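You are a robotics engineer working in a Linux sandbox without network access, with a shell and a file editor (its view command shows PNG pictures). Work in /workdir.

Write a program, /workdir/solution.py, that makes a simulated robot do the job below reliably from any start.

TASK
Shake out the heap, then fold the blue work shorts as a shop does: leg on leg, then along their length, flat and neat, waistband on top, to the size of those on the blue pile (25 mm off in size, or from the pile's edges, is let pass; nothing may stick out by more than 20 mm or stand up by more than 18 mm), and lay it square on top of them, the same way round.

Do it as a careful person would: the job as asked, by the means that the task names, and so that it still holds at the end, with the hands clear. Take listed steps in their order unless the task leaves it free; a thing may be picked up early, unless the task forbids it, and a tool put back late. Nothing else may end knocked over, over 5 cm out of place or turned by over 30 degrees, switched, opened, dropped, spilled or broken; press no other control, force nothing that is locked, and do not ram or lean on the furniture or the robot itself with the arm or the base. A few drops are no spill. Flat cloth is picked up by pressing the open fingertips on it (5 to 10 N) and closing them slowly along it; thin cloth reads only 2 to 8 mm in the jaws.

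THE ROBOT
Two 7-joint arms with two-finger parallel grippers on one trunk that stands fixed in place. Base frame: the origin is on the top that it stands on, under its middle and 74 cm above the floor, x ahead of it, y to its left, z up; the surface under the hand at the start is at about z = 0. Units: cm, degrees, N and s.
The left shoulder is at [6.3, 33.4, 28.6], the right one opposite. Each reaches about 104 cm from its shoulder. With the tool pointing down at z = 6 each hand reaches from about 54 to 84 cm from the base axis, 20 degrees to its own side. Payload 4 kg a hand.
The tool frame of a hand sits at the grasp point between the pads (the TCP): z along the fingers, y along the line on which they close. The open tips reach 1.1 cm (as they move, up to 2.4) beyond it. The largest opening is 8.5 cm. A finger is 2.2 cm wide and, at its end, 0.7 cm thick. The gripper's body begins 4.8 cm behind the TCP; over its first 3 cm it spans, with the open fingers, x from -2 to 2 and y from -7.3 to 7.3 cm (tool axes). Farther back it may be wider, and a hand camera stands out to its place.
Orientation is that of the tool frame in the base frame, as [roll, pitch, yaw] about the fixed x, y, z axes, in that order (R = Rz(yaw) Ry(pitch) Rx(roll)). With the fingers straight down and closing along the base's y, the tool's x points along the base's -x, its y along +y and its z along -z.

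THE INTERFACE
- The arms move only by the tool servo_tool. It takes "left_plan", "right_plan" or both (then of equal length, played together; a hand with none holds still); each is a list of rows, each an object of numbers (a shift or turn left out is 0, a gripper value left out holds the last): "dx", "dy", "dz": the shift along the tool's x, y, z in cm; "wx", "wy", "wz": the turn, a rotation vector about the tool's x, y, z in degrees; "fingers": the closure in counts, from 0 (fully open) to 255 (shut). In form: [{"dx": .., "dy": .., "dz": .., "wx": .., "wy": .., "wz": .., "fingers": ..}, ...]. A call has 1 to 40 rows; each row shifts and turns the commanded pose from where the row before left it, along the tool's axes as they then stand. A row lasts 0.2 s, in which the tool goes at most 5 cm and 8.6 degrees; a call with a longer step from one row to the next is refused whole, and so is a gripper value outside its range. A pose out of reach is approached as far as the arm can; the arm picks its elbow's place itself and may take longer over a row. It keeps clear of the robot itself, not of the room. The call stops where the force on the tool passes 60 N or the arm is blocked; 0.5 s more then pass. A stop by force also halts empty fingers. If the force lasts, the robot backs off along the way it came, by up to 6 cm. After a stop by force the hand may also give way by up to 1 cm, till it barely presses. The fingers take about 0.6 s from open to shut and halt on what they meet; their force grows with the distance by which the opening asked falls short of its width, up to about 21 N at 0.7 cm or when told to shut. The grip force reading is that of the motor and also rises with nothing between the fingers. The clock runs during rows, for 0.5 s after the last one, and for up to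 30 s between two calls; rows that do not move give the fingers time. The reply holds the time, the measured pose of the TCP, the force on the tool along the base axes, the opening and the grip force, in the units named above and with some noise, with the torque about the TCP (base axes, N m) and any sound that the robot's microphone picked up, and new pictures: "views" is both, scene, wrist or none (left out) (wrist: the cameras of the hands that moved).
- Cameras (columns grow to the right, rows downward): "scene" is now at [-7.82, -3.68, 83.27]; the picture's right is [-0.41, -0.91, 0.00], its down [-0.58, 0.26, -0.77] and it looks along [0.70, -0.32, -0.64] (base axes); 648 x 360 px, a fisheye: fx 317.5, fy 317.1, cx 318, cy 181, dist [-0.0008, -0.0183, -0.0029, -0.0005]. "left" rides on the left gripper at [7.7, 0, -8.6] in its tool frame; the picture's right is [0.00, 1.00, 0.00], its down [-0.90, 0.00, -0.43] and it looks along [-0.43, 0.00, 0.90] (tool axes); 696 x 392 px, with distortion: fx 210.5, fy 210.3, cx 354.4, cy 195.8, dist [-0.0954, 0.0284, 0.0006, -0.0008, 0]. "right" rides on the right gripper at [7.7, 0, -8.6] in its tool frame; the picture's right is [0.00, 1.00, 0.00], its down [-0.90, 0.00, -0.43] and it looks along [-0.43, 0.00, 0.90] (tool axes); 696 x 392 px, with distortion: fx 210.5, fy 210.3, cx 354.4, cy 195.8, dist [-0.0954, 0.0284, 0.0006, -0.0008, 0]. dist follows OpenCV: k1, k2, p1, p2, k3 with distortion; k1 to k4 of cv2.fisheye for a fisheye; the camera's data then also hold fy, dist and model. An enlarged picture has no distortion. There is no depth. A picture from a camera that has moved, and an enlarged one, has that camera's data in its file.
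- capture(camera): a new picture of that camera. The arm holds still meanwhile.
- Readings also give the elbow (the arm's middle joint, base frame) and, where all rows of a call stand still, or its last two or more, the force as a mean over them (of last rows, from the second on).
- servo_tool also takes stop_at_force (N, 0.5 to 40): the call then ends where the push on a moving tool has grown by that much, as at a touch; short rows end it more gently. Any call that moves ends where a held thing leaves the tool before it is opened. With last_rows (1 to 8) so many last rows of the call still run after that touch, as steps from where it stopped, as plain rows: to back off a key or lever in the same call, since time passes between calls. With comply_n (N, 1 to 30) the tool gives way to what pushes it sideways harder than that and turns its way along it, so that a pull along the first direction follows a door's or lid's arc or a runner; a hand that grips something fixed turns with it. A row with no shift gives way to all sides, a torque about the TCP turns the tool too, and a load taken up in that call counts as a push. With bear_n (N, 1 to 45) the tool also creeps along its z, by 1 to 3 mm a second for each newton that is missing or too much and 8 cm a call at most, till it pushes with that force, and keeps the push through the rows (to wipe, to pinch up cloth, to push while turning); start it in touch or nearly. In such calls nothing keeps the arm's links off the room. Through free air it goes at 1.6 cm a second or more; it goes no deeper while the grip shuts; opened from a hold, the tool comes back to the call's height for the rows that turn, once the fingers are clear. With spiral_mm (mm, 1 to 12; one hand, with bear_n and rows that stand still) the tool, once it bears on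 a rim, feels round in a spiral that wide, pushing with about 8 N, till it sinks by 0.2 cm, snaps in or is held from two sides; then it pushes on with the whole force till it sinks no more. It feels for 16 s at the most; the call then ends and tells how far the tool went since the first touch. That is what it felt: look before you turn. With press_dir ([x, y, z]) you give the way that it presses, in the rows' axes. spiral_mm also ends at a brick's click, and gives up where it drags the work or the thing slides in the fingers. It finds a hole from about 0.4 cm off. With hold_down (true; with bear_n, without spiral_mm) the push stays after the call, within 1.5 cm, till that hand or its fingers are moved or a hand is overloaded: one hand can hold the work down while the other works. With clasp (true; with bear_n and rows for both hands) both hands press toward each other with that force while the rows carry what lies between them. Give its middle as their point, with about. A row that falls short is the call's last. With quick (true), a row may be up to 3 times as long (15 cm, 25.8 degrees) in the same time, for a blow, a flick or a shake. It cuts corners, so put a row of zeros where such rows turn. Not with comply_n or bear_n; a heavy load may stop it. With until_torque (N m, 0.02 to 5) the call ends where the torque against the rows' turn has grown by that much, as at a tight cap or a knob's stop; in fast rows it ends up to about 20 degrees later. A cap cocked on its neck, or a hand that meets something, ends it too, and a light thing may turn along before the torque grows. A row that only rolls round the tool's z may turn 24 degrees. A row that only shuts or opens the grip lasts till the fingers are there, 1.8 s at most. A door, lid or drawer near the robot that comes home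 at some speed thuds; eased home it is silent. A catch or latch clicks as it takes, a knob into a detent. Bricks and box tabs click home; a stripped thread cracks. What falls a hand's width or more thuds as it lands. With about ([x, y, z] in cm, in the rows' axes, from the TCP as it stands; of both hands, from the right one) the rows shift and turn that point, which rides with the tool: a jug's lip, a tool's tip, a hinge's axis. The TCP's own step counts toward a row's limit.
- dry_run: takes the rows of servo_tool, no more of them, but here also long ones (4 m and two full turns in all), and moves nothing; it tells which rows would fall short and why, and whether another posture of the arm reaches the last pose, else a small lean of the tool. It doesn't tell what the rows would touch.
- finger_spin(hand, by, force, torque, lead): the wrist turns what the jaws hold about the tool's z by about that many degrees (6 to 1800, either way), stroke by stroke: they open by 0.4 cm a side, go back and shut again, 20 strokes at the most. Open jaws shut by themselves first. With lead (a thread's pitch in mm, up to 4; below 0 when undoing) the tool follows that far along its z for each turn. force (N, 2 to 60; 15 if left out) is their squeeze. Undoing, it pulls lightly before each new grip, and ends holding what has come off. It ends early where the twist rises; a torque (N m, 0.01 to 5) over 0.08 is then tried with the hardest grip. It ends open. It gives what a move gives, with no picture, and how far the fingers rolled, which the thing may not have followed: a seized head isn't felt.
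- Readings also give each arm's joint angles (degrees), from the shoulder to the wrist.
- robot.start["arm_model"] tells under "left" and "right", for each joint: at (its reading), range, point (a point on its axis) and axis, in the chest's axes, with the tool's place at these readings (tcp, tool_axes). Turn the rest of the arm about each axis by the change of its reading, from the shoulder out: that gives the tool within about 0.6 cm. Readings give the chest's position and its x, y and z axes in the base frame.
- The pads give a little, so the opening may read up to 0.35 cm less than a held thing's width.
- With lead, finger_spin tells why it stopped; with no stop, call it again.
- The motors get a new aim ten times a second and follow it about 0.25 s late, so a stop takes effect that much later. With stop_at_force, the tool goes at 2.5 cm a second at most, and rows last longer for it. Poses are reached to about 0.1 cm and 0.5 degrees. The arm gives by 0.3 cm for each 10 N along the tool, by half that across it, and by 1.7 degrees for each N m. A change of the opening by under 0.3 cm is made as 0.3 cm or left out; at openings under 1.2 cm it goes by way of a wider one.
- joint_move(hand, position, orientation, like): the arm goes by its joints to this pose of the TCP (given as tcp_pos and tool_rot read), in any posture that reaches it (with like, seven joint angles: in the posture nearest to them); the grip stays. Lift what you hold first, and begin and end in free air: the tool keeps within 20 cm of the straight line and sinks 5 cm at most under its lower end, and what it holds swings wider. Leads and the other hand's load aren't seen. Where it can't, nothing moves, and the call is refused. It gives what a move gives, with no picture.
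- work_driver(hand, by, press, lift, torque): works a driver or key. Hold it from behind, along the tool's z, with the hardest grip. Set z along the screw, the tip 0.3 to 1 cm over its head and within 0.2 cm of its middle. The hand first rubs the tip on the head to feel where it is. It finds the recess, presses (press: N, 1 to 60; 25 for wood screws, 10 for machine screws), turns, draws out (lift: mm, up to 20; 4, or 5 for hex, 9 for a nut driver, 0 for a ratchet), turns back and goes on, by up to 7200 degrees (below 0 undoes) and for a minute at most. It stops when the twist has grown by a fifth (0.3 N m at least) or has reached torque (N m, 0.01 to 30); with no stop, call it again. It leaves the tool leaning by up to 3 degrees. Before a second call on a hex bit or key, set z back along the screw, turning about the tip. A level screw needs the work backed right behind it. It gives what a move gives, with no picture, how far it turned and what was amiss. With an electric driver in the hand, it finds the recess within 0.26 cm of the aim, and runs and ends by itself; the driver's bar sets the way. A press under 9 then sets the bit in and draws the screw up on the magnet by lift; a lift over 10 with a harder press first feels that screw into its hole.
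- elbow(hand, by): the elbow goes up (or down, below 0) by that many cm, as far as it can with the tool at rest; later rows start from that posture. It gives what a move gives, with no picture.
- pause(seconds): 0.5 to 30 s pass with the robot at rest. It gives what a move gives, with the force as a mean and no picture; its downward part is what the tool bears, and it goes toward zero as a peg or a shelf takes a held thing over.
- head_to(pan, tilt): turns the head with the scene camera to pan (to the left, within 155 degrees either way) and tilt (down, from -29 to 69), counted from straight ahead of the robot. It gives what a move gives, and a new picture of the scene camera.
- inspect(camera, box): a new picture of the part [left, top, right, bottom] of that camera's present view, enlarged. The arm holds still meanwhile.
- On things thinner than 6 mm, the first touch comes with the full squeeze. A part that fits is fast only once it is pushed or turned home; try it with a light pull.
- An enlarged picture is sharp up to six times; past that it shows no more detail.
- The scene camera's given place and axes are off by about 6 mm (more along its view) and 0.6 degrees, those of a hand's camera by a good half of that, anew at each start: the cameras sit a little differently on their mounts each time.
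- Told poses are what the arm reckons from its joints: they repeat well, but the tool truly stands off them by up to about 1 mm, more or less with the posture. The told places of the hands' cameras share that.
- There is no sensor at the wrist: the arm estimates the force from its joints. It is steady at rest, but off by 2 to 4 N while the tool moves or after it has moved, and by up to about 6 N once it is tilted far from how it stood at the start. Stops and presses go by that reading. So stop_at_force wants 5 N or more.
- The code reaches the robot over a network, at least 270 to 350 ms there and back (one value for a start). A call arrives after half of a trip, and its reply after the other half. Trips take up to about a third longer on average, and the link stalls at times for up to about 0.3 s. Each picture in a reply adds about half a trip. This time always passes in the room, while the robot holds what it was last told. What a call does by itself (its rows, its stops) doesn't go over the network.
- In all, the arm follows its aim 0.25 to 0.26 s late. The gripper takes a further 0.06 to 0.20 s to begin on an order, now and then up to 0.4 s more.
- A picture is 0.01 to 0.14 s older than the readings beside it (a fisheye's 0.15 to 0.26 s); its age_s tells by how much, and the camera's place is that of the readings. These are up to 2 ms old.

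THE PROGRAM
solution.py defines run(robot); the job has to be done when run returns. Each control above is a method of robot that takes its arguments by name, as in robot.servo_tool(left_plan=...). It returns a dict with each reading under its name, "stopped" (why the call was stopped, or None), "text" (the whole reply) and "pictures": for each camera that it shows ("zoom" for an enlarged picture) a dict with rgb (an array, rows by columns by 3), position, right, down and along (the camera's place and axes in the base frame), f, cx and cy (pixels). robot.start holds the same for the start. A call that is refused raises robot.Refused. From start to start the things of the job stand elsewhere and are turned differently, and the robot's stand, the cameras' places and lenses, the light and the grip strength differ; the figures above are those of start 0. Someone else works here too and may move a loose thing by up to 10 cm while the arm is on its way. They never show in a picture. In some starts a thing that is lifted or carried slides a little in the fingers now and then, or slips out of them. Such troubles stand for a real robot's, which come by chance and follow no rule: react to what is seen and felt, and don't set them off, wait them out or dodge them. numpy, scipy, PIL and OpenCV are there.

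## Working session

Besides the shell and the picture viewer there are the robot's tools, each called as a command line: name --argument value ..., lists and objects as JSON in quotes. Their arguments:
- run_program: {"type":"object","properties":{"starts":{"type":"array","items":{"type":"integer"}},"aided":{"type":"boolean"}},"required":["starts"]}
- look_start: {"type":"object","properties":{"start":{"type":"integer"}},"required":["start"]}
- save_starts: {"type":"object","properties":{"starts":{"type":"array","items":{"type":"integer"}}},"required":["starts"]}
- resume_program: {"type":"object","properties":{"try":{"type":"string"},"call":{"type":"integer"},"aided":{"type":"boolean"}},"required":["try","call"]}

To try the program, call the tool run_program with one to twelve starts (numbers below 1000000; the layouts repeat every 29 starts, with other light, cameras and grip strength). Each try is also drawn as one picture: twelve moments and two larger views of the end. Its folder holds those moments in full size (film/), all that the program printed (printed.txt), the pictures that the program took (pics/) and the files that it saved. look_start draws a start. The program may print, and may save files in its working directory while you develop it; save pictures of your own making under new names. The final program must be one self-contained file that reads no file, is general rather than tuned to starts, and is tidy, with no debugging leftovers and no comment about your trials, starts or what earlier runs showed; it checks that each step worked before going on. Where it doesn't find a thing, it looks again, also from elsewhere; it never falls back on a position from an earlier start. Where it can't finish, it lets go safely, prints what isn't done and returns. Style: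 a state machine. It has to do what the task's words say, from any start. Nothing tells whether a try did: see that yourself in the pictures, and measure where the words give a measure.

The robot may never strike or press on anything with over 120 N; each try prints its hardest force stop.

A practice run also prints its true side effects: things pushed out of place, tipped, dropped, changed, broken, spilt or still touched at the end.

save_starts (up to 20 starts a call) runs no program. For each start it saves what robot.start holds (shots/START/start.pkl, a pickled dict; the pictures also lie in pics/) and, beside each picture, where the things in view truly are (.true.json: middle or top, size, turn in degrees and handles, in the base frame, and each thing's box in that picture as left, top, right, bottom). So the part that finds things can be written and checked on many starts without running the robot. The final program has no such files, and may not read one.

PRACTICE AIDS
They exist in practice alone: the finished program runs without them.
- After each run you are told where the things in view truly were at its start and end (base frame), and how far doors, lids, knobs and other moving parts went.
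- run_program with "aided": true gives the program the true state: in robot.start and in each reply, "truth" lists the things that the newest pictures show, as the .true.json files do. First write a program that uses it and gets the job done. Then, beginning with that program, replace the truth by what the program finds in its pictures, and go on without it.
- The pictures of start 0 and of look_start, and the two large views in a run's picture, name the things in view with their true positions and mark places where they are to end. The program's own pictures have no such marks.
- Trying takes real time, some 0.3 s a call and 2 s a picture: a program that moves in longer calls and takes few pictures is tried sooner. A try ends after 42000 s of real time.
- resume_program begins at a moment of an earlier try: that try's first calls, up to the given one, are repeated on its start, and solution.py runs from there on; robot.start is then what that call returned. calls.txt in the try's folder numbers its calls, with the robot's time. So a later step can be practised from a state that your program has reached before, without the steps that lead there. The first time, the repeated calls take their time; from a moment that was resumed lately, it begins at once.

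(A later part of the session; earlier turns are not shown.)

```bash
cd /workdir; sed -n 50,170p src/b_arms.py
```

```text
    leans = pose[4:] + amounts[:, None] * way
    strain, tilt = posture(hand, pose[:3], leans)
    pose[4:] = leans[np.argmin(100 * strain + 3 * short_of(tilt, 9) + abs(amounts))]
    return pose


def aloft(hand, xy, z, yaw):
    return eased(hand, np.r_[xy, z, yaw, 0, 0])


def level(hand, xy, z, yaw):
    """A pose with both fingertips at the height z, leaning no more than the reach needs.

    A hand that must lean far stays higher, so that no other part of it comes lower.
    """
    pose = eased(hand, np.r_[xy, z, yaw, 0, 0], heading(yaw))
    if np.hypot(*pose[4:]) > 50 or posture(hand, pose[:3], pose[4:])[0] > 0.5:
        pose = aloft(hand, xy, z, yaw)
    up = tool_axes(pose)[2]
    pose[2] += max(1.1 * np.hypot(*up[:2]), -(BULGES @ up).min() - 0.5)
    return pose


def raised(pose, by):
    return pose + [0, 0, by, 0, 0, 0]


def shifted(pose, by):
    return pose + np.r_[by, 0, 0, 0, 0]


def closure(opening):
    return int(round(255 * (1 - opening / 8.5)))


class Setback(Exception):
    """A step didn't work; the cloth has to be taken up afresh."""


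class Arms:
    """The two arms, moved along poses."""

    def __init__(self, robot):
        self.robot = robot
        self.poses = {}
        self.shut = dict.fromkeys(HANDS, False)
        self.latest = None      # the hand that pinched last
        self.holding = []       # the hands that should have held on through the last rows
        self.read(robot.start)

    def read(self, reply):
        self.reply = reply
        for hand in HANDS:
            axes = self.axes(hand)
            tip = self.tcp(hand) + TIP * axes[:, 2]
            lean = np.degrees(np.arccos(np.clip(-axes[2, 2], -1, 1))) * unit(axes[:2, 2])
            yaw = bearing((tool_axes([0, 0, 0, 0, *lean]) @ DOWN).T @ axes[:, 0])
            out = bearing(tip - shoulder(hand))
            self.poses[hand] = np.r_[tip, out + wrap(yaw - out), lean]
        return reply

    def tcp(self, hand):
        return np.array(self.reply[hand + "_tcp_pos"], float)

    def axes(self, hand):
        return Rotation.from_euler("xyz", self.reply[hand + "_tool_rot"], degrees=True).as_matrix()

    def xy(self, hand):
        return self.poses[hand][:2]

    def yaw(self, hand):
        return self.poses[hand][3]

    def width(self, hand):
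        return self.reply[hand + "_width"]

    def holds(self, hand):
        return self.shut[hand] and self.width(hand) > 0.12

    def span(self):
        return float(dist(self.poses["left"][:3], self.poses["right"][:3]))

    def links(self):
        """The arms' white links as rods (end, end, radius)."""
        rods = []
        for hand in HANDS:
            top, elbow = shoulder(hand), np.array(self.reply[hand + "_elbow"], float)
            wrist, flange = self.tcp(hand) - np.outer((31, 18), self.axes(hand)[:, 2])
            rods += [(top * [1, 1, 0], top, 6), (top, elbow, 7), (elbow, wrist, 6), (wrist, flange, 5.5)]
        return rods

    def grippers(self):
        """The dark grippers, with their cameras, as rods."""
        rods = []
        for hand in HANDS:
            tcp, (front, _, along) = self.tcp(hand), self.axes(hand).T
            palm = tcp - 9 * along
            rods += [(tcp - 18 * along, palm, 5.5), (palm, palm + 7 * front, 4), (palm, tcp, 3)]
        return rods

    def fingers(self, hand):
        """The open fingers as rods."""
        tcp, (_, across, along) = self.tcp(hand), self.axes(hand).T
        return [(tcp + side * 5 * across + 1.5 * along, tcp + side * 6 * across - 6 * along, 2)
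                for side in (1, -1)] + [(tcp - 6 * along - 5 * across, tcp - 6 * along + 5 * across, 2.5)]

    def rows(self, hand, poses, fingers):
        place, axes, rows = self.tcp(hand), self.axes(hand), []
        for i, pose in enumerate(poses):
            to_axes = tool_axes(pose)
            to_place = pose[:3] - TIP * to_axes[:, 2]
            turn = Rotation.from_matrix(axes.T @ to_axes).as_rotvec(degrees=True)
            row = dict(zip(("dx", "dy", "dz", "wx", "wy", "wz"),
                           map(float, np.r_[axes.T @ (to_place - place), turn])))
            if fingers is not None:
                counts = np.atleast_1d(fingers)
                row["fingers"] = int(counts[min(i, len(counts) - 1)])
                self.shut[hand] = row["fingers"] == 255
            rows.append(row)
            place, axes = to_place, to_axes
        return rows
```

```bash
cd /workdir; cat src/d_plan.py; cat src/z_dev.py
```

```text
# ---------------------------------------------------------------- where to work

SPOTS = np.stack(np.meshgrid(np.arange(14, 86.0, 1.5), np.arange(-63, 66.0, 1.5)), -1).reshape(-1, 2)


@functools.lru_cache(maxsize=None)
def lean_table(z):
    """The outward lean that the tips need at a height, by distance from the shoulder and way of leaning."""
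    amounts = np.arange(-60, 81.0, 2)
    tips = shoulder("left") * [1, 1, 0] + lifted(np.arange(0.5, 130)[:, None] * [1, 0], z)
    leans = heading(np.arange(0, 91, 5)).T[:, None] * amounts[:, None]
    costs = 30 * posture("left", tips[:, None, None], leans)[0] + abs(amounts)
    return np.minimum(costs.min(-1), 150) * np.sign(amounts[costs.argmin(-1)] + 0.1)


def lean_needed(hand, points, z, yaw):
    """The lean of a hand at points; given a yaw, it may lean only along that."""
    d = points - shoulder(hand)[:2]
    out = np.degrees(np.arctan2(d[:, 1], d[:, 0]))
    off = 0 * out if yaw is None else wrap(yaw - out, 180)
    amount = lean_table(z)[np.minimum(np.hypot(*d.T), 129).astype(int), np.round(abs(off) / 5).astype(int)]
    return (amount * heading(out + off)).T


def effort(hand, points, z=1, yaw=None):
    """The cost of having a hand at points."""
    lean, (x, y) = np.hypot(*lean_needed(hand, points, z, yaw).T), points.T
    ease = (lean / 16) ** 2 if yaw is not None else (lean / (26 + 0.4 * z)) ** 4
    return (ease + 0.5 * short_of(dist(points, shoulder(hand)[:2]), 27)
            + short_of(dist(points, shoulder(OTHER[hand])[:2]), 22)
            + 0.2 * short_of(x, 22) + 2 * short_of(x, 17) + short_of(64, abs(y)))


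def efforts(places, z=1, yaw=None, caution=1.5):
    """The cost of having both hands at places by hand, with the arms clear of each other."""
    clear, wrists = [], []
    for hand in HANDS:
        root = shoulder(OTHER[hand])[:2]
        arm, tip = places[OTHER[hand]] - root, places[hand] - root
        clear.append(SIDE[hand] * (arm[:, 0] * tip[:, 1] - arm[:, 1] * tip[:, 0]) / (np.hypot(*arm.T) + 1e-9))
        wrists.append(places[hand] - HAND * np.radians(lean_needed(hand, places[hand], z, yaw)))
    return (sum(effort(hand, places[hand], z, yaw) for hand in HANDS)
            + 1.5 * short_of(np.maximum(*clear), 18) + caution * short_of(dist(*wrists), 16))


def abreast(at, u, span):
    return {hand: at(u, SIDE[hand] * span / 2) for hand in HANDS}


def endwise(at, v, waist_hand):
    """The hands' places on the shorts' middle line, one at the waist and one at the hems."""
    return {waist_hand: at(3.5, v), OTHER[waist_hand]: at(LENGTH - 3.2, v)}


def best_spots(cost, angles):
    """For each angle the spot with the least cost(at, angle); at(u, v) is that point of each choice."""
    spots = []
    for angle in angles:
        costs = cost(lambda u, v: SPOTS + placed((u, v), (0, 0), angle), angle)
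        spots.append(Spot(SPOTS[costs.argmin()], angle, costs.min()))
    return spots


def turning(a, b):
    turn = abs(wrap(a - b))
    return 0.01 * turn + 0.05 * short_of(60, turn) + 0.5 * short_of(110, turn)


class Plan:
    """Where each step is done: on bare wood, in sight and in easy reach."""

    def __init__(self, eye):
        self.eye = eye
        self.tail = {hand: min(best_spots(functools.partial(self.tail_cost, hand),
                                          SIDE[hand] * np.arange(0, 131, 10)), key=lambda spot: spot.cost)
                     for hand in HANDS}
        angles = np.arange(-110, 111, 5)
        band = [(-lag, v) for lag in (28, 32, 36) for v in (-19, -9, 0, 9, 19)]
        pairs = best_spots(functools.partial(self.pair_cost, band), angles)
        choices = []
        for hand in HANDS:
            halves = best_spots(functools.partial(self.halved_cost, hand), angles)
            for wide in best_spots(functools.partial(self.open_cost, hand), angles):
                def total(spot):
                    return spot.cost + turning(spot.angle, wide.angle)
                pair, halved = min(pairs, key=total), min(halves, key=total)
                choices.append((wide.cost + total(pair) + total(halved), hand, pair, wide, halved))
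        _, self.waist_hand, self.pair, self.open, self.halved = min(choices, key=lambda choice: choice[0])
        log('plan', self.waist_hand, *[(s.origin.round().tolist(), s.angle, round(float(s.cost), 1)) for s in (*self.tail.values(), self.pair, self.open, self.halved)])  #DEV

    def tight(self, points, margin):
        return short_of(value_at(self.eye.room, points), margin)

    def overhang(self, points, margin):
        return short_of(value_at(self.eye.on_wood, points), margin)

    def near_pile(self, points, margin):
        return short_of(value_at(self.eye.off_pile, points), margin)

    def tail_cost(self, holder, at, angle):
        """The shorts hang over the origin and are trailed along the first axis."""
        eye = np.asarray(self.eye.wide["position"])[:2]
        start, tail, end = at(0, 0), at(14, 0), at(TRAIL_PATH[-1][0], 0)
        behind = sum(self.near_pile(eye + k * (start - eye), 5) for k in (1.2, 1.4, 1.6))
        return (self.tight(at(4, 0), 8) + 2 * self.tight(tail, 9) + self.tight(tail, 12) + self.tight(at(24, 0), 8)
                + 0.3 * behind + self.overhang(at(30, 0), 10) + 0.1 * self.overhang(end, 0)
                + 0.2 * self.near_pile(at(34, 0), 6)
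                + effort(holder, start, 79) + efforts({holder: end, OTHER[holder]: tail}, 30)
                + effort(OTHER[holder], tail, 1, angle) + short_of(tail[:, 0], 30) + short_of(start[:, 0], 28)
                + 0.02 * abs(angle - 70 * SIDE[holder]))

    def pair_cost(self, marks, at, angle):
        """The hands end abreast of the origin; what hangs from them lands behind it, on the marks."""
        lands = 8 * sum(self.tight(at(u, v), 4.5) for u, v in marks) / len(marks)
        lands += 0.08 * sum(self.near_pile(at(-18, v), 0) for v in (-18, 0, 18))
        lag = -np.mean(marks, axis=0)[0]
        regrips = sum(efforts({hand: at(-34, 12 * SIDE[hand]), OTHER[hand]: at(0, -26 * SIDE[hand])})
                      for hand in HANDS)
        return (lands + sum(0.3 * self.overhang(at(0, v), -4) for v in (-26, 26)) + self.overhang(at(0, 0), 5)
                + efforts(abreast(at, 0, 52), 10) + efforts(abreast(at, -PAIR_PATH[0][0], 52), 50)
                + efforts(abreast(at, -lag, 33), 1, angle) + 0.3 * regrips)

    def pair_for(self, marks):
        """The best spot for cloth that is known to land on these marks."""
        spot = min(best_spots(functools.partial(self.pair_cost, marks), np.arange(-70, 71, 10)),
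                   key=lambda spot: spot.cost + turning(spot.angle, self.open.angle))
        log('pair', np.round(np.mean(marks, 0)), spot.origin, spot.angle, round(spot.cost, 1))  #DEV
        return spot

    def open_cost(self, waist_hand, at, angle):
        """The origin is the middle of the waistband; the legs lie along the first axis."""
        lands = (sum(self.tight(at(1, v), 3) for v in (-19, -10, 0, 10, 19))
                 + sum(2 * self.tight(at(LENGTH - 1, v), 3) + self.tight(at(28, v / 2), 4) for v in (-7, 7))
                 + sum(0.3 * self.overhang(at(u, v), -3) + 0.15 * self.near_pile(at(u, v), -2)
                       for u in (25, 43) for v in (-27, -16, 16, 27)))
        lands += sum(2 * self.near_pile(at(u, v), 3) for u in (0, 4, 7) for v in (-16.5, 16.5))
        return (lands + 0.5 * efforts(abreast(at, 2, 31), 1, angle) + efforts(abreast(at, OPEN_PATH[0][0], 31), 46)
                + efforts(endwise(at, 0, waist_hand), 1, angle))

    def halved_cost(self, waist_hand, at, angle):
        """The origin is the waist end of the middle fold; the side seams lie to the left."""
        lands = (sum(2 * self.tight(at(u, v), 2.5) for u, v in ((0, 0), (0, 19), (13, 0), (13, 22), (26, 0), (26, 26)))
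                 + sum(0.3 * self.tight(at(u, v), 1.5) + 0.7 * self.tight(at(u, v), -5) + self.near_pile(at(u, v), -1)
                       for u in (36, LENGTH) for v in (2, 15, 28))
                 + sum(0.4 * self.near_pile(at(u, v), 0) for u, v in ((4, 27), (13, 30), (22, 32), (38, 34))))
        return (lands + 0.7 * efforts(endwise(at, 0, waist_hand), 1, angle)
                + efforts(endwise(at, 32, waist_hand), 30)
                + efforts({"left": at(CROSS_FOLD, 22.8), "right": at(CROSS_FOLD, 4.3)}, 1, angle + 90, caution=6)
                + turning(angle, self.eye.pile[1] - 90))


# ---- development hooks
import os, time, traceback
_D = {'n': 0, 't0': time.time(), 'truth': None, 'f': None}
def log(*a):
    _D['f'] = _D['f'] or open('log.txt', 'w'); _D['f'].write(' '.join(map(str, a)) + '\n'); _D['f'].flush()
def seen_truth(reply):
    for t in reply.get('truth') or []:
        if t['name'] == 'blue work shorts': _D['truth'] = t
        if t['name'].startswith('folded') and t['centre'][2] > 1.8 and _D['job'].eye.pile:
            a = _D['job'].eye.pile[1]; _D['pile'] = np.array(t['centre'][:2]), a + wrap(t['yaw'] - a, 180)
def note(tag):
    L = _D['job'].arms.reply; P = _D['job'].arms.poses
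    log(tag, 't', L['time'], 'cpu', round(time.time() - _D['t0']), *[f"| {h[0]} {P[h].round(1).tolist()} F{np.round(L[h+'_ft_force']).astype(int).tolist()} w{L[h+'_width']} J{np.round(L[h+'_joint angles']).astype(int).tolist()}".replace(', ', ',') for h in HANDS])
def tell():
    t = _D['truth']
    if t: log('   T', t['own_corners'], 'neck', t['neck'], 'top', t['top_z'], 'open', t['lies_open'], 'box', [c[:2] for c in t['corners']])
def show(tag, view, mask, pts=(), grips=None, poly=None, z=0.5):
    _D['n'] += 1; p = view.picture; S = 2
    G = cv2.resize(GRID.astype('f4'), None, fx=S, fy=S, interpolation=cv2.INTER_LINEAR)
    im, ok = sample(p, p['rgb'], lifted(G, z)); im = np.clip(im * (125 / np.median(im[ok])), 0, 255).astype('u1')
    c = lambda q: tuple(int(v) for v in cell(q) * S + 0.5)
    if mask is not None:
        cv2.drawContours(im, [k * S for k in cv2.findContours(mask.astype('u1'), 0, 1)[0]], -1, (0, 200, 0), 1)
    for q in pts: cv2.circle(im, c(q), 4, (255, 0, 255), 1)
    for g in (grips or {}).values():
        q, yaw = g.place, g.yaw
        for s in (1, -1):
            m = q + s * g.opening / 2 * heading(yaw + 90); cv2.line(im, c(m - 1.1 * heading(yaw)), c(m + 1.1 * heading(yaw)), (255, 255, 255), 2)
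    if poly is not None: cv2.polylines(im, [np.array([c(q) for q in poly])], True, (255, 80, 80), 1)
    if _D['truth']:
        for i, q in enumerate(_D['truth']['own_corners']): cv2.circle(im, c(q[:2]), 2, (255, 0, 0) if i < 2 else (255, 255, 0), -1)
    m = mask if mask is not None and mask.any() else filled(poly)
    mid = (GRID[m].min(0) + GRID[m].max(0)) / 2; x, y = c(mid); H = 280 if tag not in ('final', 'placed', 'pile', 'done') else 190
    im = cv2.copyMakeBorder(im, H, H, H, H, 0)[y:y + 2 * H, x:x + 2 * H]
    cv2.imwrite('v%02d_%s.jpg' % (_D['n'], tag), im[..., ::-1]); note('show ' + tag); tell()
def side_look(job, tag):
    a = job.arms; mid = (a.poses['left'][:3] + a.poses['right'][:3]) / 2 - [0, 0, 12]
    p = job.eye.enlarged('scene', job.eye.wide, mid + 24 * np.r_[np.eye(3), -np.eye(3)]); _D['n'] += 1
    cv2.imwrite('v%02d_%s.jpg' % (_D['n'], tag), p['rgb'][..., ::-1]); note(tag); tell()
def final_look(job, tag):
    c, a = job.eye.pile; v = job.eye.around([c], 27, z=4.2)
    show(tag, v, None, poly=placed([(-15.85, -13.9), (15.85, -13.9), (15.85, 13.9), (-15.85, 13.9)], c, a), z=4.2)
    t = _D['truth']
    c, a = _D.get('pile') or (c, a)
    if t:
        log('FINAL', tag, 'own', local(np.array(t['own_corners'] + [t['neck']])[:, :2], c, a).round(1).tolist(), 'z', [q[2] for q in t['own_corners']], 'top', t['top_z'], 'quad', local(np.array(t['corners'])[:, :2], c, a).round(1).tolist())
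VAR = {}
def begin(job):
    _D['job'] = job; st = int(os.getcwd().split('start')[-1]); job.random = np.random.default_rng(st)
    VAR.update(VARIANTS.get(st, VARIANTS['*'])); log('VAR', VAR)
_run = run
def run(robot):
    try: _run(robot)
    except Exception: log(traceback.format_exc()); raise
```

```bash
cd /workdir; sed -n 1,260p src/d_job.py
```

```text
# ---------------------------------------------------------------- the job

# Trailing the shorts from one hand: its way along, and the height of their lowest corner if it hung free.
TRAIL_PATH = [(0, 3), (14, -1), (30, -8), (45, -17), (55, -27)]

# Ways of laying hanging cloth: the hands' distance before the end, and their height.
PAIR_PATH = [(44, 44), (31, 38), (19, 29), (8, 19), (0, 11)]
OPEN_PATH = [(50, 46.5), (38, 40), (26, 30), (8, 7), (0, 1.5)]
HALVED_PATH = [(34, 31), (32, 27.5), (23.5, 22.5), (11.5, 13.5), (3.5, 5.5), (0, 1.3)]
FOLD_PATH = [(35, 27), (28, 22.5), (21, 17.5), (13, 12.5), (4, 5), (0, 1.8)]
SHORT_FOLD_PATH = [(30, 27), (25, 22.5), (19.5, 17.5)] + FOLD_PATH[3:]
PAIR_SPANS = (52, 44)

# The shorts, leg on leg: first axis from the waist to the hems, second axis from
# the middle fold to the side seams.
HALVED = np.array([(0, 0), (0, 18.5), (4, 18.5), (26, 26.3), (45.5, 29), (45.5, 3), (26, 0)])
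CROSS_FOLD = 26.0       # from the waist, at the side seams
LEG_WIDTH = 26.5        # along the cross fold
# Pinches at the cross fold, one after the other: inset from its ends, opening, and the most
# that the one at the side seams may read (more is a double pleat, which the lower leg slips out of).
FOLD_PINCHES = [(3.6, 6.3, 0.95), (4.6, 6.8, 1.05), (3.2, 7.2, 2), (4.2, 5.8, 2)]
FOLDED_WIDTH = 30.4

# The least that the two hands read when they hold both legs: side by side, and leg on leg.
TWO_HEMS, TWO_LEGS = (0.33, 0.33), (0.46, 0.42)

# Where the folded shorts are patted, in the axes of HALVED; the second round goes between the first's places.
PATS = [[(2.3, 19.5), (2.3, 17.5), (2.3, 15.5), (2.3, 3), (2.3, 1), (8, 1.5), (14, 1.5), (19, 1.5),
         (23, 1.5), (23.2, 4.5), (23.5, 9), (23.8, 14), (24.1, 19), (24.4, 23.5), (24.6, 26.5),
         (19, 24.5), (13.5, 22.5), (15, 28.5), (9, 28.5), (8, 20), (14, 12), (14, 8.5), (14, 5), (2.3, 2)],
        [(2.3, 13), (2.3, 10.5), (2.3, 8), (2.3, 5.5), (5, 1.5), (11, 1.5), (16.5, 1.5), (21, 3.5),
         (23.3, 6.7), (23.6, 11.5), (24, 16.5), (24.2, 21.3), (21.5, 26), (16, 24), (12, 26), (9, 23.5),
         (5.5, 18), (8, 14), (8, 9), (8, 5), (19, 7), (19, 13), (19, 19)]]

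TIME_LIMIT = 1000       # s; after that the shorts aren't shaken out again
FULL_ROUND = 220        # s, about, from the heap to the pile
MOST_SETBACKS = 12


class Job:
    """The states of the job. Each does one step or checks one, and names the next."""

    def __init__(self, robot):
        self.arms = Arms(robot)
        self.eye = Eye(robot, self.arms)
        self.random = np.random.default_rng(0)
        self.plan = None
        self.done = False
        self.light_tries = 0        # pinches that are to take the top leg alone, off shorts that lie leg on leg
        self.pats = None            # the rounds of patting still to do, once the shorts are over the pile

    def time_for(self, seconds):
        return self.arms.reply["time"] + seconds < VAR['limit']

    def look_round(self):
        """Finds the table and the pile, and chooses where to work."""
        arms, eye = self.arms, self.eye
        arms.home()
        eye.aim(0)
        eye.calibrate()
        arms.withdraw(fingers=0)
        eye.survey()
        eye.find_pile()
        eye.look_at_pile()
        self.plan = Plan(eye)
        return self.take_heap

    # -------------------------------------------------------- shaking out

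    def take_heap(self):
        """Pinches the shorts, however they lie, near one of their ends."""
        arms, eye = self.arms, self.eye
        mask = eye.search(eye.shorts_in, 1.5)
        if mask is None:
            raise Setback("the shorts aren't in sight")
        inner = depth(mask)
        places = GRID[(inner > min(2.2, 0.7 * inner.max())) & (eye.on_wood > 2)]
        if not len(places):
            raise Setback("the shorts lie at the table's edge")
        offsets = places - GRID[mask].mean(0)
        merit = np.hypot(*offsets.T) + 0.27 * offsets @ heading(self.random.uniform(0, 360))
        if self.light_tries:
            merit = 2 * offsets @ heading(self.plan.halved.angle + self.random.uniform(25, 50))
        merit -= 10 * short_of(value_at(eye.off_pile, places), 4.5)
        costs = {hand: effort(hand, places) - merit for hand in HANDS}
        hand = min(HANDS, key=lambda hand: costs[hand].min() + 0.02 * dist(places.mean(0), shoulder(hand)[:2]))
        place = places[costs[hand].argmin()]
        note('heap %s %s area %d' % (hand, place, area(mask)))  #DEV
        opening = LIGHT_PINCH if self.light_tries else 8.0
        self.light_tries = max(self.light_tries - 1, 0)
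        arms.pinch({hand: Grip(place, bearing(place - shoulder(hand)[:2]), opening)}, over=0.3)
        return self.held_by(hand)

    def held_by(self, hand):
        """Starts a round of shaking out from one hand."""
        self.arms.check_hold([hand])
        self.holder, self.tails, self.misses, self.light_tries, self.pats = hand, 0, 0, 0, None
        return self.shake_out

    def over_tail(self, u, z):
        return {self.holder: aloft(self.holder, self.plan.tail[self.holder].at(u, 0), z, self.tail_yaw)}

    def shake_out(self):
        """Shakes the shorts from one hand, and sees how far down they hang."""
        arms, eye, holder = self.arms, self.eye, self.holder
        if not self.time_for(0):
            return self.give_up
        spot, other = self.plan.tail[holder], OTHER[holder]
        self.tail_yaw = bearing(spot.origin - shoulder(holder)[:2]) + SIDE[holder] * self.random.uniform(0, 60)
        arms.move(arms.lift(22), {**arms.lift(40, [holder]), other: arms.rest_pose(other)},
                  self.over_tail(0, 79), step=8)
        arms.shake([holder], 10)
        arms.check_hold([holder])
        view = eye.view(PILE_TOP)
        if eye.pile_moved(view):
            self.plan = Plan(eye)
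            return self.shake_out
        self.length = eye.hanging_length(view, holder)
        note('hang L %.1f' % self.length); tell()  #DEV
        return self.take_tail

    def take_tail(self):
        """Trails the shorts over the table, and pinches their lowest corner with the other hand."""
        arms, eye, holder = self.arms, self.eye, self.holder
        picker, spot = OTHER[holder], self.plan.tail[holder]
        length = self.length + min(((66 if self.tails else 59) - self.length) / 2, 5) - 4 * (self.misses % 3)
        arms.move(*[self.over_tail(u, length + z) for u, z in TRAIL_PATH], step=6)
        if arms.twisted(holder):
            arms.unwind(holder, arms.poses[holder])
        arms.check_hold([holder])
        view = eye.around([spot.at(6, 0), spot.at(24, 0)], 22)
        mask = eye.shorts_in(view)
        if mask is not None:
            light = self.length < 46 and self.tails > 0 and self.misses % 2 == 0
            grips = choose_yaws({picker: tail_grip(mask, -spot.way, 2.5, light)})
            show('tail', view, mask, [], grips)  #DEV
            if eye.within_reach(grips[picker]):
                arms.pinch(grips)
        if not arms.holds(picker):
            self.misses += 1
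            return self.shake_out
        self.tails, self.misses = self.tails + 1, 0
        if self.length > 51 or self.tails > 2:
            self.keeper = None
            return self.held_by_both()
        arms.move(arms.lift(12, [picker]))
        arms.let_go([holder])
        self.holder = picker
        return self.shake_out

    def held_by_both(self):
        """Starts the tries at spreading the shorts with a new pair of grips."""
        self.pair_spot, self.spans, self.shifted, self.widest = self.plan.pair, list(PAIR_SPANS), False, 0
        return self.lay_pair

    def lay_pair(self):
        """Shakes and spreads the shorts by two far corners. These are both hems once the waistband lands last."""
        arms, spot, span = self.arms, self.pair_spot, self.spans[0]
        if not self.time_for(0):
            return self.give_up
        hold = Hold(arms, 26, yaw=-90)
        hold.carry(abreast(spot.at, -PAIR_PATH[0][0], span), 61)
        arms.shake(stroke=10)
        hold.stretch(np.clip(self.widest - 3, 32, span), span + 2, 54)
        self.widest = max(self.widest, hold.span)
        arms.shake()
        hold.lay(spot.origin, spot.way, PAIR_PATH)
        return self.check_pair

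    def check_pair(self):
        """Looks for the waistband where the cloth landed last."""
        arms, eye, spot = self.arms, self.eye, self.pair_spot
        view = eye.around([spot.at(-24, 14), spot.at(-24, -14)], 24)
        near_hands = spot.local(GRID)[..., 0] > -10
        band = Band(view, eye.shorts_uncut(view), eye.pile_mask | near_hands, spot.angle)
        self.apex = tail_grip(eye.shorts(view), -spot.way, 5)
        show('pair', view, eye.shorts_uncut(view), list(band.corners.values()), {'left': self.apex})  #DEV
        found = band.length > 19 and abs(wrap(band.angle - spot.angle)) < 30
        if band.whole:
            marks = spot.local(np.linspace(*band.corners.values(), 5))
            marks = np.r_[marks, marks[[0, -1]] + [(4.5, -2), (4.5, 2)]]
        elif found:
            marks = np.c_[np.full(5, spot.local(band.middle)[0]), np.linspace(-19, 19, 5)]
        else:
            marks = spot.local([self.apex.place])
        free = eye.free(spot.at(*marks.T), 0.6) if len(marks) > 1 else eye.within_reach(self.apex)
        if band.whole and free:
            arms.let_go()
            self.corners, self.open_lays, self.regrips = band.corners, 0, 0
            return self.lay_open
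        if not free and not self.shifted and (len(marks) > 1 or self.keeper is None):
            if len(marks) == 1 and value_at(eye.off_pile, self.apex.place) < 4:
                marks = np.r_[marks, marks + 9 * unit(spot.local(eye.pile[0]) - marks[0])]
            self.pair_spot, self.shifted = self.plan.pair_for(marks), True
            return self.lay_pair
        if found and len(self.spans) > 1:
            self.spans.pop(0)
            self.pair_spot = self.plan.pair_for(marks - (3, 0))
            return self.lay_pair
        return self.take_apex if self.keeper is None else self.hang_afresh

    def take_apex(self):
        """One hand gives up its corner for the one that landed farthest behind."""
        arms, place = self.arms, self.apex.place
        aside = self.widest > 45 and abs(self.pair_spot.local(place)[1]) > 5
        hands = sorted(HANDS, key=lambda hand: dist(place, arms.xy(hand)) if aside else hand != self.holder)
        able = [hand for hand in hands if dist(place, arms.xy(OTHER[hand])) > 22
                and efforts({hand: place[None], OTHER[hand]: arms.xy(OTHER[hand])[None]}) < 10]
        log('apex', hands, able)  #DEV
        if not able or not self.eye.within_reach(self.apex):
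            self.keeper = OTHER[self.holder]
            return self.hang_afresh
        self.keeper = OTHER[able[0]]
        arms.let_go(able[:1])
        arms.pinch(choose_yaws({able[0]: self.apex}))
        arms.check_hold()
        return self.held_by_both()

    def hang_afresh(self):
        """The shorts are twisted between the hands; they untwist when they hang from one."""
        self.arms.let_go([OTHER[self.keeper]])
        return self.held_by(self.keeper)

    def lay_open(self):
        """Shakes the shorts out by the corners of the waistband and lays them open."""
        arms, spot, (middle, angle, width) = self.arms, self.plan.open, between(self.corners)
        self.open_lays += 1
        grips = {hand: Grip(placed((2.3, SIDE[hand] * (width / 2 - 1.9)), middle, angle), angle + 90, 4.6)
                 for hand in HANDS}
        arms.pinch(choose_yaws(grips, abreast(spot.at, 2, 31)))
        arms.check_hold()
        hold = Hold(arms, arms.span() + np.clip(WAIST - width - 0.6, 0, 1.5))
        hold.carry(abreast(spot.at, OPEN_PATH[0][0] - 1, 31), 53)
        arms.shake(stroke=7)
        side_look(self, 'whang')  #DEV
        hold.lay(spot.at(1, 0), -spot.way, OPEN_PATH)
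        hold.release(-1.5 * spot.way, 4.0)
        arms.withdraw()
        return self.check_open

    def check_open(self):
        """The waistband must lie straight, and both legs drawn out to their length."""
        eye, spot = self.eye, self.plan.open
        view = eye.around([spot.at(u, v) for u in (8, 38) for v in (-14, 14)], 16)
        mask = eye.shorts_uncut(view)
        band = Band(view, mask, eye.pile_mask, spot.angle)
        self.corners = band.corners if band.whole else waist_corners(mask, spot)
        show('open', view, mask, list((self.corners or {}).values()))  #DEV
        if self.corners is None:
            raise Setback("the waistband isn't where it was laid")
        middle, angle, width = between(self.corners)
        edge = front(local(GRID[mask], middle, angle), np.arange(-3, 3.1, 0.5))
        self.lying = Spot(placed((edge, 0), middle, angle), angle)
        middle, ends = leg_ends(view, self.lying) or (0, [0, 0])
        log('NOTE ends', round(middle, 1), ends, 'w %.1f' % width)  #DEV
        leeway = 0.5 * (self.open_lays - 1)
        straight = band.length > 20 and abs(width - WAIST) < 2.8 + leeway
        if straight and min(ends) > LENGTH - 3.1 - leeway and np.ptp(ends) < 2.3 + leeway:
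```

```bash
cd /workdir; sed -n 260,520p src/d_job.py
```

```text
        if straight and min(ends) > LENGTH - 3.1 - leeway and np.ptp(ends) < 2.3 + leeway:
            self.slack = np.clip(LENGTH - 1.2 - np.mean(ends), 0, 1.2)
            self.hem, self.strokes = (min(np.mean(ends), min(ends) + 0.5) - 3.1, middle), 0
            return self.check_gap(view)
        if self.open_lays > 3:
            raise Setback("the shorts won't lie straight")
        return self.lay_open

    # -------------------------------------------------------- folding

    def check_gap(self, view):
        """The legs must lie so close that one open hand takes both."""
        u, v = self.hem
        v, self.gap = gap_at(view, self.lying, u, v)
        self.hem = u, v
        log('NOTE gap %.1f at %.1f %.1f' % (self.gap, u, v))  #DEV
        if self.gap < 4.3 or self.strokes > 1:
            return self.take_middle
        rows = [(row, *gap_at(view, self.lying, row, v)) for row in np.arange(u, 29, -0.5)]
        self.stroke = min(rows, key=lambda row: abs(row[2] - 6.0))
        return self.close_gap

    def close_gap(self):
        """Strokes the legs towards each other."""
        arms, lying, (u, v, gap) = self.arms, self.lying, self.stroke
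        hand = OTHER[self.plan.waist_hand]
        self.strokes += 1
        stroke = Grip(lying.at(u, v), lying.angle, 8.5, rest=max(2.5, 9.2 - gap))
        arms.pinch(choose_yaws({hand: stroke}), force=6)
        arms.withdraw([hand], fingers=closure(stroke.rest + 0.7))
        view = self.eye.around([lying.at(36, 0)], 20)
        show('gap', view, view.cloth)  #DEV
        return self.check_gap(view)

    def take_middle(self):
        """Pinches the middle of the waistband with one hand, and both legs' inner hems with the other."""
        lying, waist_hand, (u, v) = self.lying, self.plan.waist_hand, self.hem
        more = 0.9 * (self.regrips % 2) + 0.4 * (self.regrips // 2)
        grips = {waist_hand: Grip(lying.at(3.8 + more, 0), lying.angle, 5.0 + more),
                 OTHER[waist_hand]: Grip(lying.at(u - more, v), lying.angle,
                                         np.clip(self.gap + 5.2 + more, 5.5, 8.5))}
        if self.arms.grasp(choose_yaws(grips, endwise(self.plan.halved.at, 0, waist_hand)), TWO_HEMS):
            self.regrips = 0
            return self.lay_halved
        self.regrips += 1
        if self.regrips > 3:
            raise Setback("one hand can't get hold of both legs")
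        return self.take_middle if self.regrips % 2 else self.check_open

    def lay_halved(self):
        """Hangs the shorts by their middle line, so that leg meets leg, and lays them flat."""
        arms, spot = self.arms, self.plan.halved
        hold = Hold(arms, arms.span() + 0.7 + self.slack)
        hold.carry(endwise(spot.at, HALVED_PATH[0][0] - 10, self.plan.waist_hand), 38)
        note('carried')  #DEV
        arms.shake(stroke=7)
        side_look(self, 'hhang')  #DEV
        if not arms.both_hold(TWO_HEMS):
            raise Setback("a leg slipped out of the fingers")
        way = heading(spot.angle - 90)
        hold.lay(spot.at(LENGTH / 2, 2), way, HALVED_PATH)
        hold.release(4.5 * way, 3.5)
        arms.withdraw()
        return self.check_halved

    def check_halved(self):
        """The outline must be that of one leg, with the waistband square across its end."""
        eye, spot = self.eye, self.plan.halved
        view = eye.around(placed(HALVED, spot.origin, spot.angle), 9)
        mask = eye.shorts(view)
        guesses = [np.r_[spot.at(u, v), spot.angle + turn]
                   for u, v, turn in itertools.product((-3, 0, 3), (-4, -1, 2), (-6, 0, 6))]
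        misfit, origin, angle = fit_outline(HALVED, mask, view.covered | eye.pile_mask, guesses)
        points = local(GRID[mask], origin, angle)
        corner = front(points, np.arange(3, 16, 0.5)), front(points[:, ::-1], np.arange(3, 26, 0.5))
        self.lying, self.points = Spot(placed(corner, origin, angle), angle), points - corner
        plain, *seam = band_seam(view, self.lying)
        log('NOTE halved %.3f' % misfit, origin.round(1), round(angle, 1), 'area', round(area(mask)), 'seam', np.round([plain, *seam], 3))  #DEV
        show('halved', view, mask, [], None, placed(HALVED, origin, angle))  #DEV
        neat = misfit < 0.135 and spot.local(origin)[1] < 4 and plain > 0.03 and np.ptp(seam) < 2.6
        if misfit > 0.25 or not neat and self.time_for(FULL_ROUND):
            self.light_tries = 2
            raise Setback("leg doesn't lie on leg")
        eye.look_at_pile()
        return self.take_cross_fold

    def take_cross_fold(self):
        """Pinches both ends of the cross fold, which slants so that the folded shorts get the pile's width."""
        lying, points = self.lying, self.points
        line = points[abs(points[:, 0] - CROSS_FOLD) < 1.2, 1]
        right, left = np.percentile(line, (0.5, 99.5))
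        outward = points @ (0.3, 1)
        hem = points[outward > np.percentile(outward, 99.8)].mean(0)
        slant = np.clip((FOLDED_WIDTH + 0.9 - hem[1]) / (2 * max(hem[0] - CROSS_FOLD, 8)), 0, 0.08)
        inset, opening, most = FOLD_PINCHES[self.regrips]
        half = max((left - right) / 2 - inset - max(left - right - LEG_WIDTH, 0), 8.4)
        ends = {hand: (left + right) / 2 + SIDE[hand] * half for hand in HANDS}
        marks = {hand: (CROSS_FOLD + slant * (v - 24), v) for hand, v in ends.items()}
        log('fold', np.round([left, right], 1), hem.round(1), slant.round(3))  #DEV
        centre, angle = self.eye.pile
        self.goal = Spot(placed((-FOLDED_WIDTH / 2, 13.4), centre, angle), angle - 90)
        self.places = {hand: self.goal.at(u + 1.1 - opening / 2, v) for hand, (u, v) in marks.items()}
        grips = {hand: Grip(lying.at(*mark), lying.angle + 90 - np.degrees(slant), opening)
                 for hand, mark in marks.items()}
        if self.arms.grasp(choose_yaws(grips, self.places), TWO_LEGS, (most, 2), over=0.4, force=9):
            return self.lay_on_pile
        self.regrips += 1
        if self.regrips == len(FOLD_PINCHES):
            self.light_tries = 2
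            raise Setback("the hands can't get hold of both legs")
        return self.take_cross_fold

    def lay_on_pile(self):
        """Lifts the shorts by their cross fold and lays them on the pile, waistband on top."""
        arms, places = self.arms, self.places
        hold = Hold(arms, arms.span() + 0.2)
        way = heading(bearing(places["left"] - places["right"]) - 90)
        cramped = any(dist(places[hand] - FOLD_PATH[0][0] * way, shoulder(hand)[:2]) < 13 for hand in HANDS)
        path = SHORT_FOLD_PATH if cramped else FOLD_PATH
        hold.carry({hand: place - path[0][0] * way for hand, place in places.items()}, 37)
        note('carried')  #DEV
        arms.shake(stroke=5)
        side_look(self, 'fhang')  #DEV
        if not arms.both_hold(TWO_LEGS) and self.time_for(FULL_ROUND):
            raise Setback("a leg slipped out of the fingers")
        self.pats = list(PATS)
        hold.lay((places["left"] + places["right"]) / 2, way, path, PILE_TOP)
        hold.release(1.5 * way, 3.5)
        arms.withdraw()
        final_look(self, 'placed')  #DEV
        return self.pat_flat

    def pat_flat(self):
        """Presses the folds and the waistband flat with the fingertips."""
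        arms, goal = self.arms, self.goal
        if not self.pats:
            return self.check_done
        places, yaw = goal.at(*np.transpose(self.pats.pop(0))), goal.angle + 90
        efforts_by_hand = np.array([effort(hand, places, 4, yaw) for hand in HANDS])
        main = efforts_by_hand.sum(1).argmin()
        others = efforts_by_hand[main] > efforts_by_hand[1 - main] + 4
        for hand, share in ((HANDS[main], places[~others]), (HANDS[1 - main], places[others])):
            if len(share):
                grip = choose_yaws({hand: Grip(share.mean(0), yaw, 2.5)})[hand]
                arms.pat(hand, [level(hand, place, PILE_TOP + 0.15, grip.yaw) for place in share], grip.opening)
        final_look(self, 'placed')  #DEV
        return self.pat_flat

    def check_done(self):
        """Nothing may stick out over the pile, and the waistband must lie on top along its edge."""
        eye, (centre, angle) = self.eye, self.eye.pile
        view = eye.from_hand(centre, PILE_TOP + 1)
        mask = eye.pieces(opened(view.cloth, 0.5), 300)
        points = local(GRID[mask[0]], centre, angle) if mask else np.full((1, 2), 99.0)
        low, high = points.min(0), points.max(0)
        plain, *seam = band_seam(view, self.goal)
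        log('NOTE done', low.round(1), high.round(1), 'seam', np.round([plain, *seam], 3))  #DEV
        show('done', view, mask[0] if mask else None, poly=placed([(-15.85, -13.9), (15.85, -13.9), (15.85, 13.9), (-15.85, 13.9)], centre, angle), z=4.2)  #DEV
        final_look(self, 'final')  #DEV
        inside = np.all(np.r_[-low, high] - np.tile(PILE_SIZE, 2) / 2 < (1.8, 2.2, 2.1, 1.6))
        self.done = inside and plain > 0.03 and 1.8 < min(seam) and max(seam) < 7.3 and np.ptp(seam) < 3
        if self.done:
            return None
        return self.take_back if self.time_for(FULL_ROUND) else self.give_up

    # -------------------------------------------------------- setbacks

    def take_back(self):
        """Takes badly folded shorts off the pile again, by the waistband or else by the cross fold."""
        arms = self.arms
        for mark, opening in (((3, 14), LIGHT_PINCH), ((3, 4), 5), ((20, 8), 5), ((20, 18), 6)):
            place = self.goal.at(*mark)
            hand = min(HANDS, key=lambda hand: effort(hand, place[None]))
            arms.pinch(choose_yaws({hand: Grip(place, self.goal.angle + 90, opening)}), over=PILE_TOP + 0.3)
            if arms.holds(hand):
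                return self.held_by(hand)
            arms.withdraw([hand], fingers=closure(4))
        self.pats = None
        return self.take_heap

    def single_hold(self):
        """Leaves the shorts to one hand at most and clears the other away. Returns the holder or None."""
        arms = self.arms

        def drawback(hand):
            return arms.width(hand) + 0.15 * (hand != arms.latest) + effort(hand, arms.xy(hand)[None], 20)[0] / 30

        holder = min(filter(arms.holds, HANDS), key=drawback, default=None)
        free = [hand for hand in HANDS if hand != holder]
        arms.let_go(free)
        arms.play({hand: [raised(arms.poses[hand], z) for z in (4, 8, 12)] for hand in free})
        if holder is not None and dist(arms.xy(holder), arms.rest_pose(OTHER[holder])[:2]) < 35:
            arms.move(arms.lift(30, [holder]), {holder: aloft(holder, np.array([45, 0]), 45, arms.yaw(holder))})
        arms.home(free)
        if holder is not None and arms.twisted(holder):
            xy = arms.xy(holder)
            arms.unwind(holder, aloft(holder, xy, 40, bearing(xy - shoulder(holder)[:2])))
        return holder

    def recover(self):
        """Goes on from a hand that still holds the shorts, or else from the heap."""
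        if self.plan is None:
            return self.look_round
        holder = self.single_hold()
        if holder is None and self.pats is not None:
            return self.pat_flat
        if not self.time_for(0):
            return self.give_up
        return self.take_heap if holder is None else self.held_by(holder)

    def give_up(self):
        """Lays down what a hand still holds, on bare wood, and clears the hands away."""
        arms = self.arms
        if self.plan is not None and any(arms.holds(hand) for hand in HANDS):
            self.holder = self.single_hold()
            self.tail_yaw = arms.yaw(self.holder)
            arms.move(arms.lift(40, [self.holder]), self.over_tail(0, 70), self.over_tail(14, 35),
                      self.over_tail(14, 10), step=6)
        arms.let_go()
        arms.withdraw()
        return None


def run(robot):
    job = Job(robot)
    begin(job)  #DEV
    state, setbacks = job.look_round, 0
    while state is not None and setbacks < MOST_SETBACKS + 3:
        try:
            log('==', state.__name__)  #DEV
            job.arms.raise_elbows()
            state = state()
        except (Setback, robot.Refused) as setback:
            print("Setback:", setback)
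            log('SETBACK', setback); note('setback')  #DEV
            setbacks += 1
            state = job.recover if setbacks < MOST_SETBACKS else job.give_up
        if state == job.give_up and VAR['quit']: return  #DEV
    if state is not None:
        job.arms.let_go()
    print("The shorts lie folded on the pile." if job.done else "Not done: the shorts aren't folded." if job.pats is None
          else "Not done: the shorts don't lie neatly on the pile.")
```

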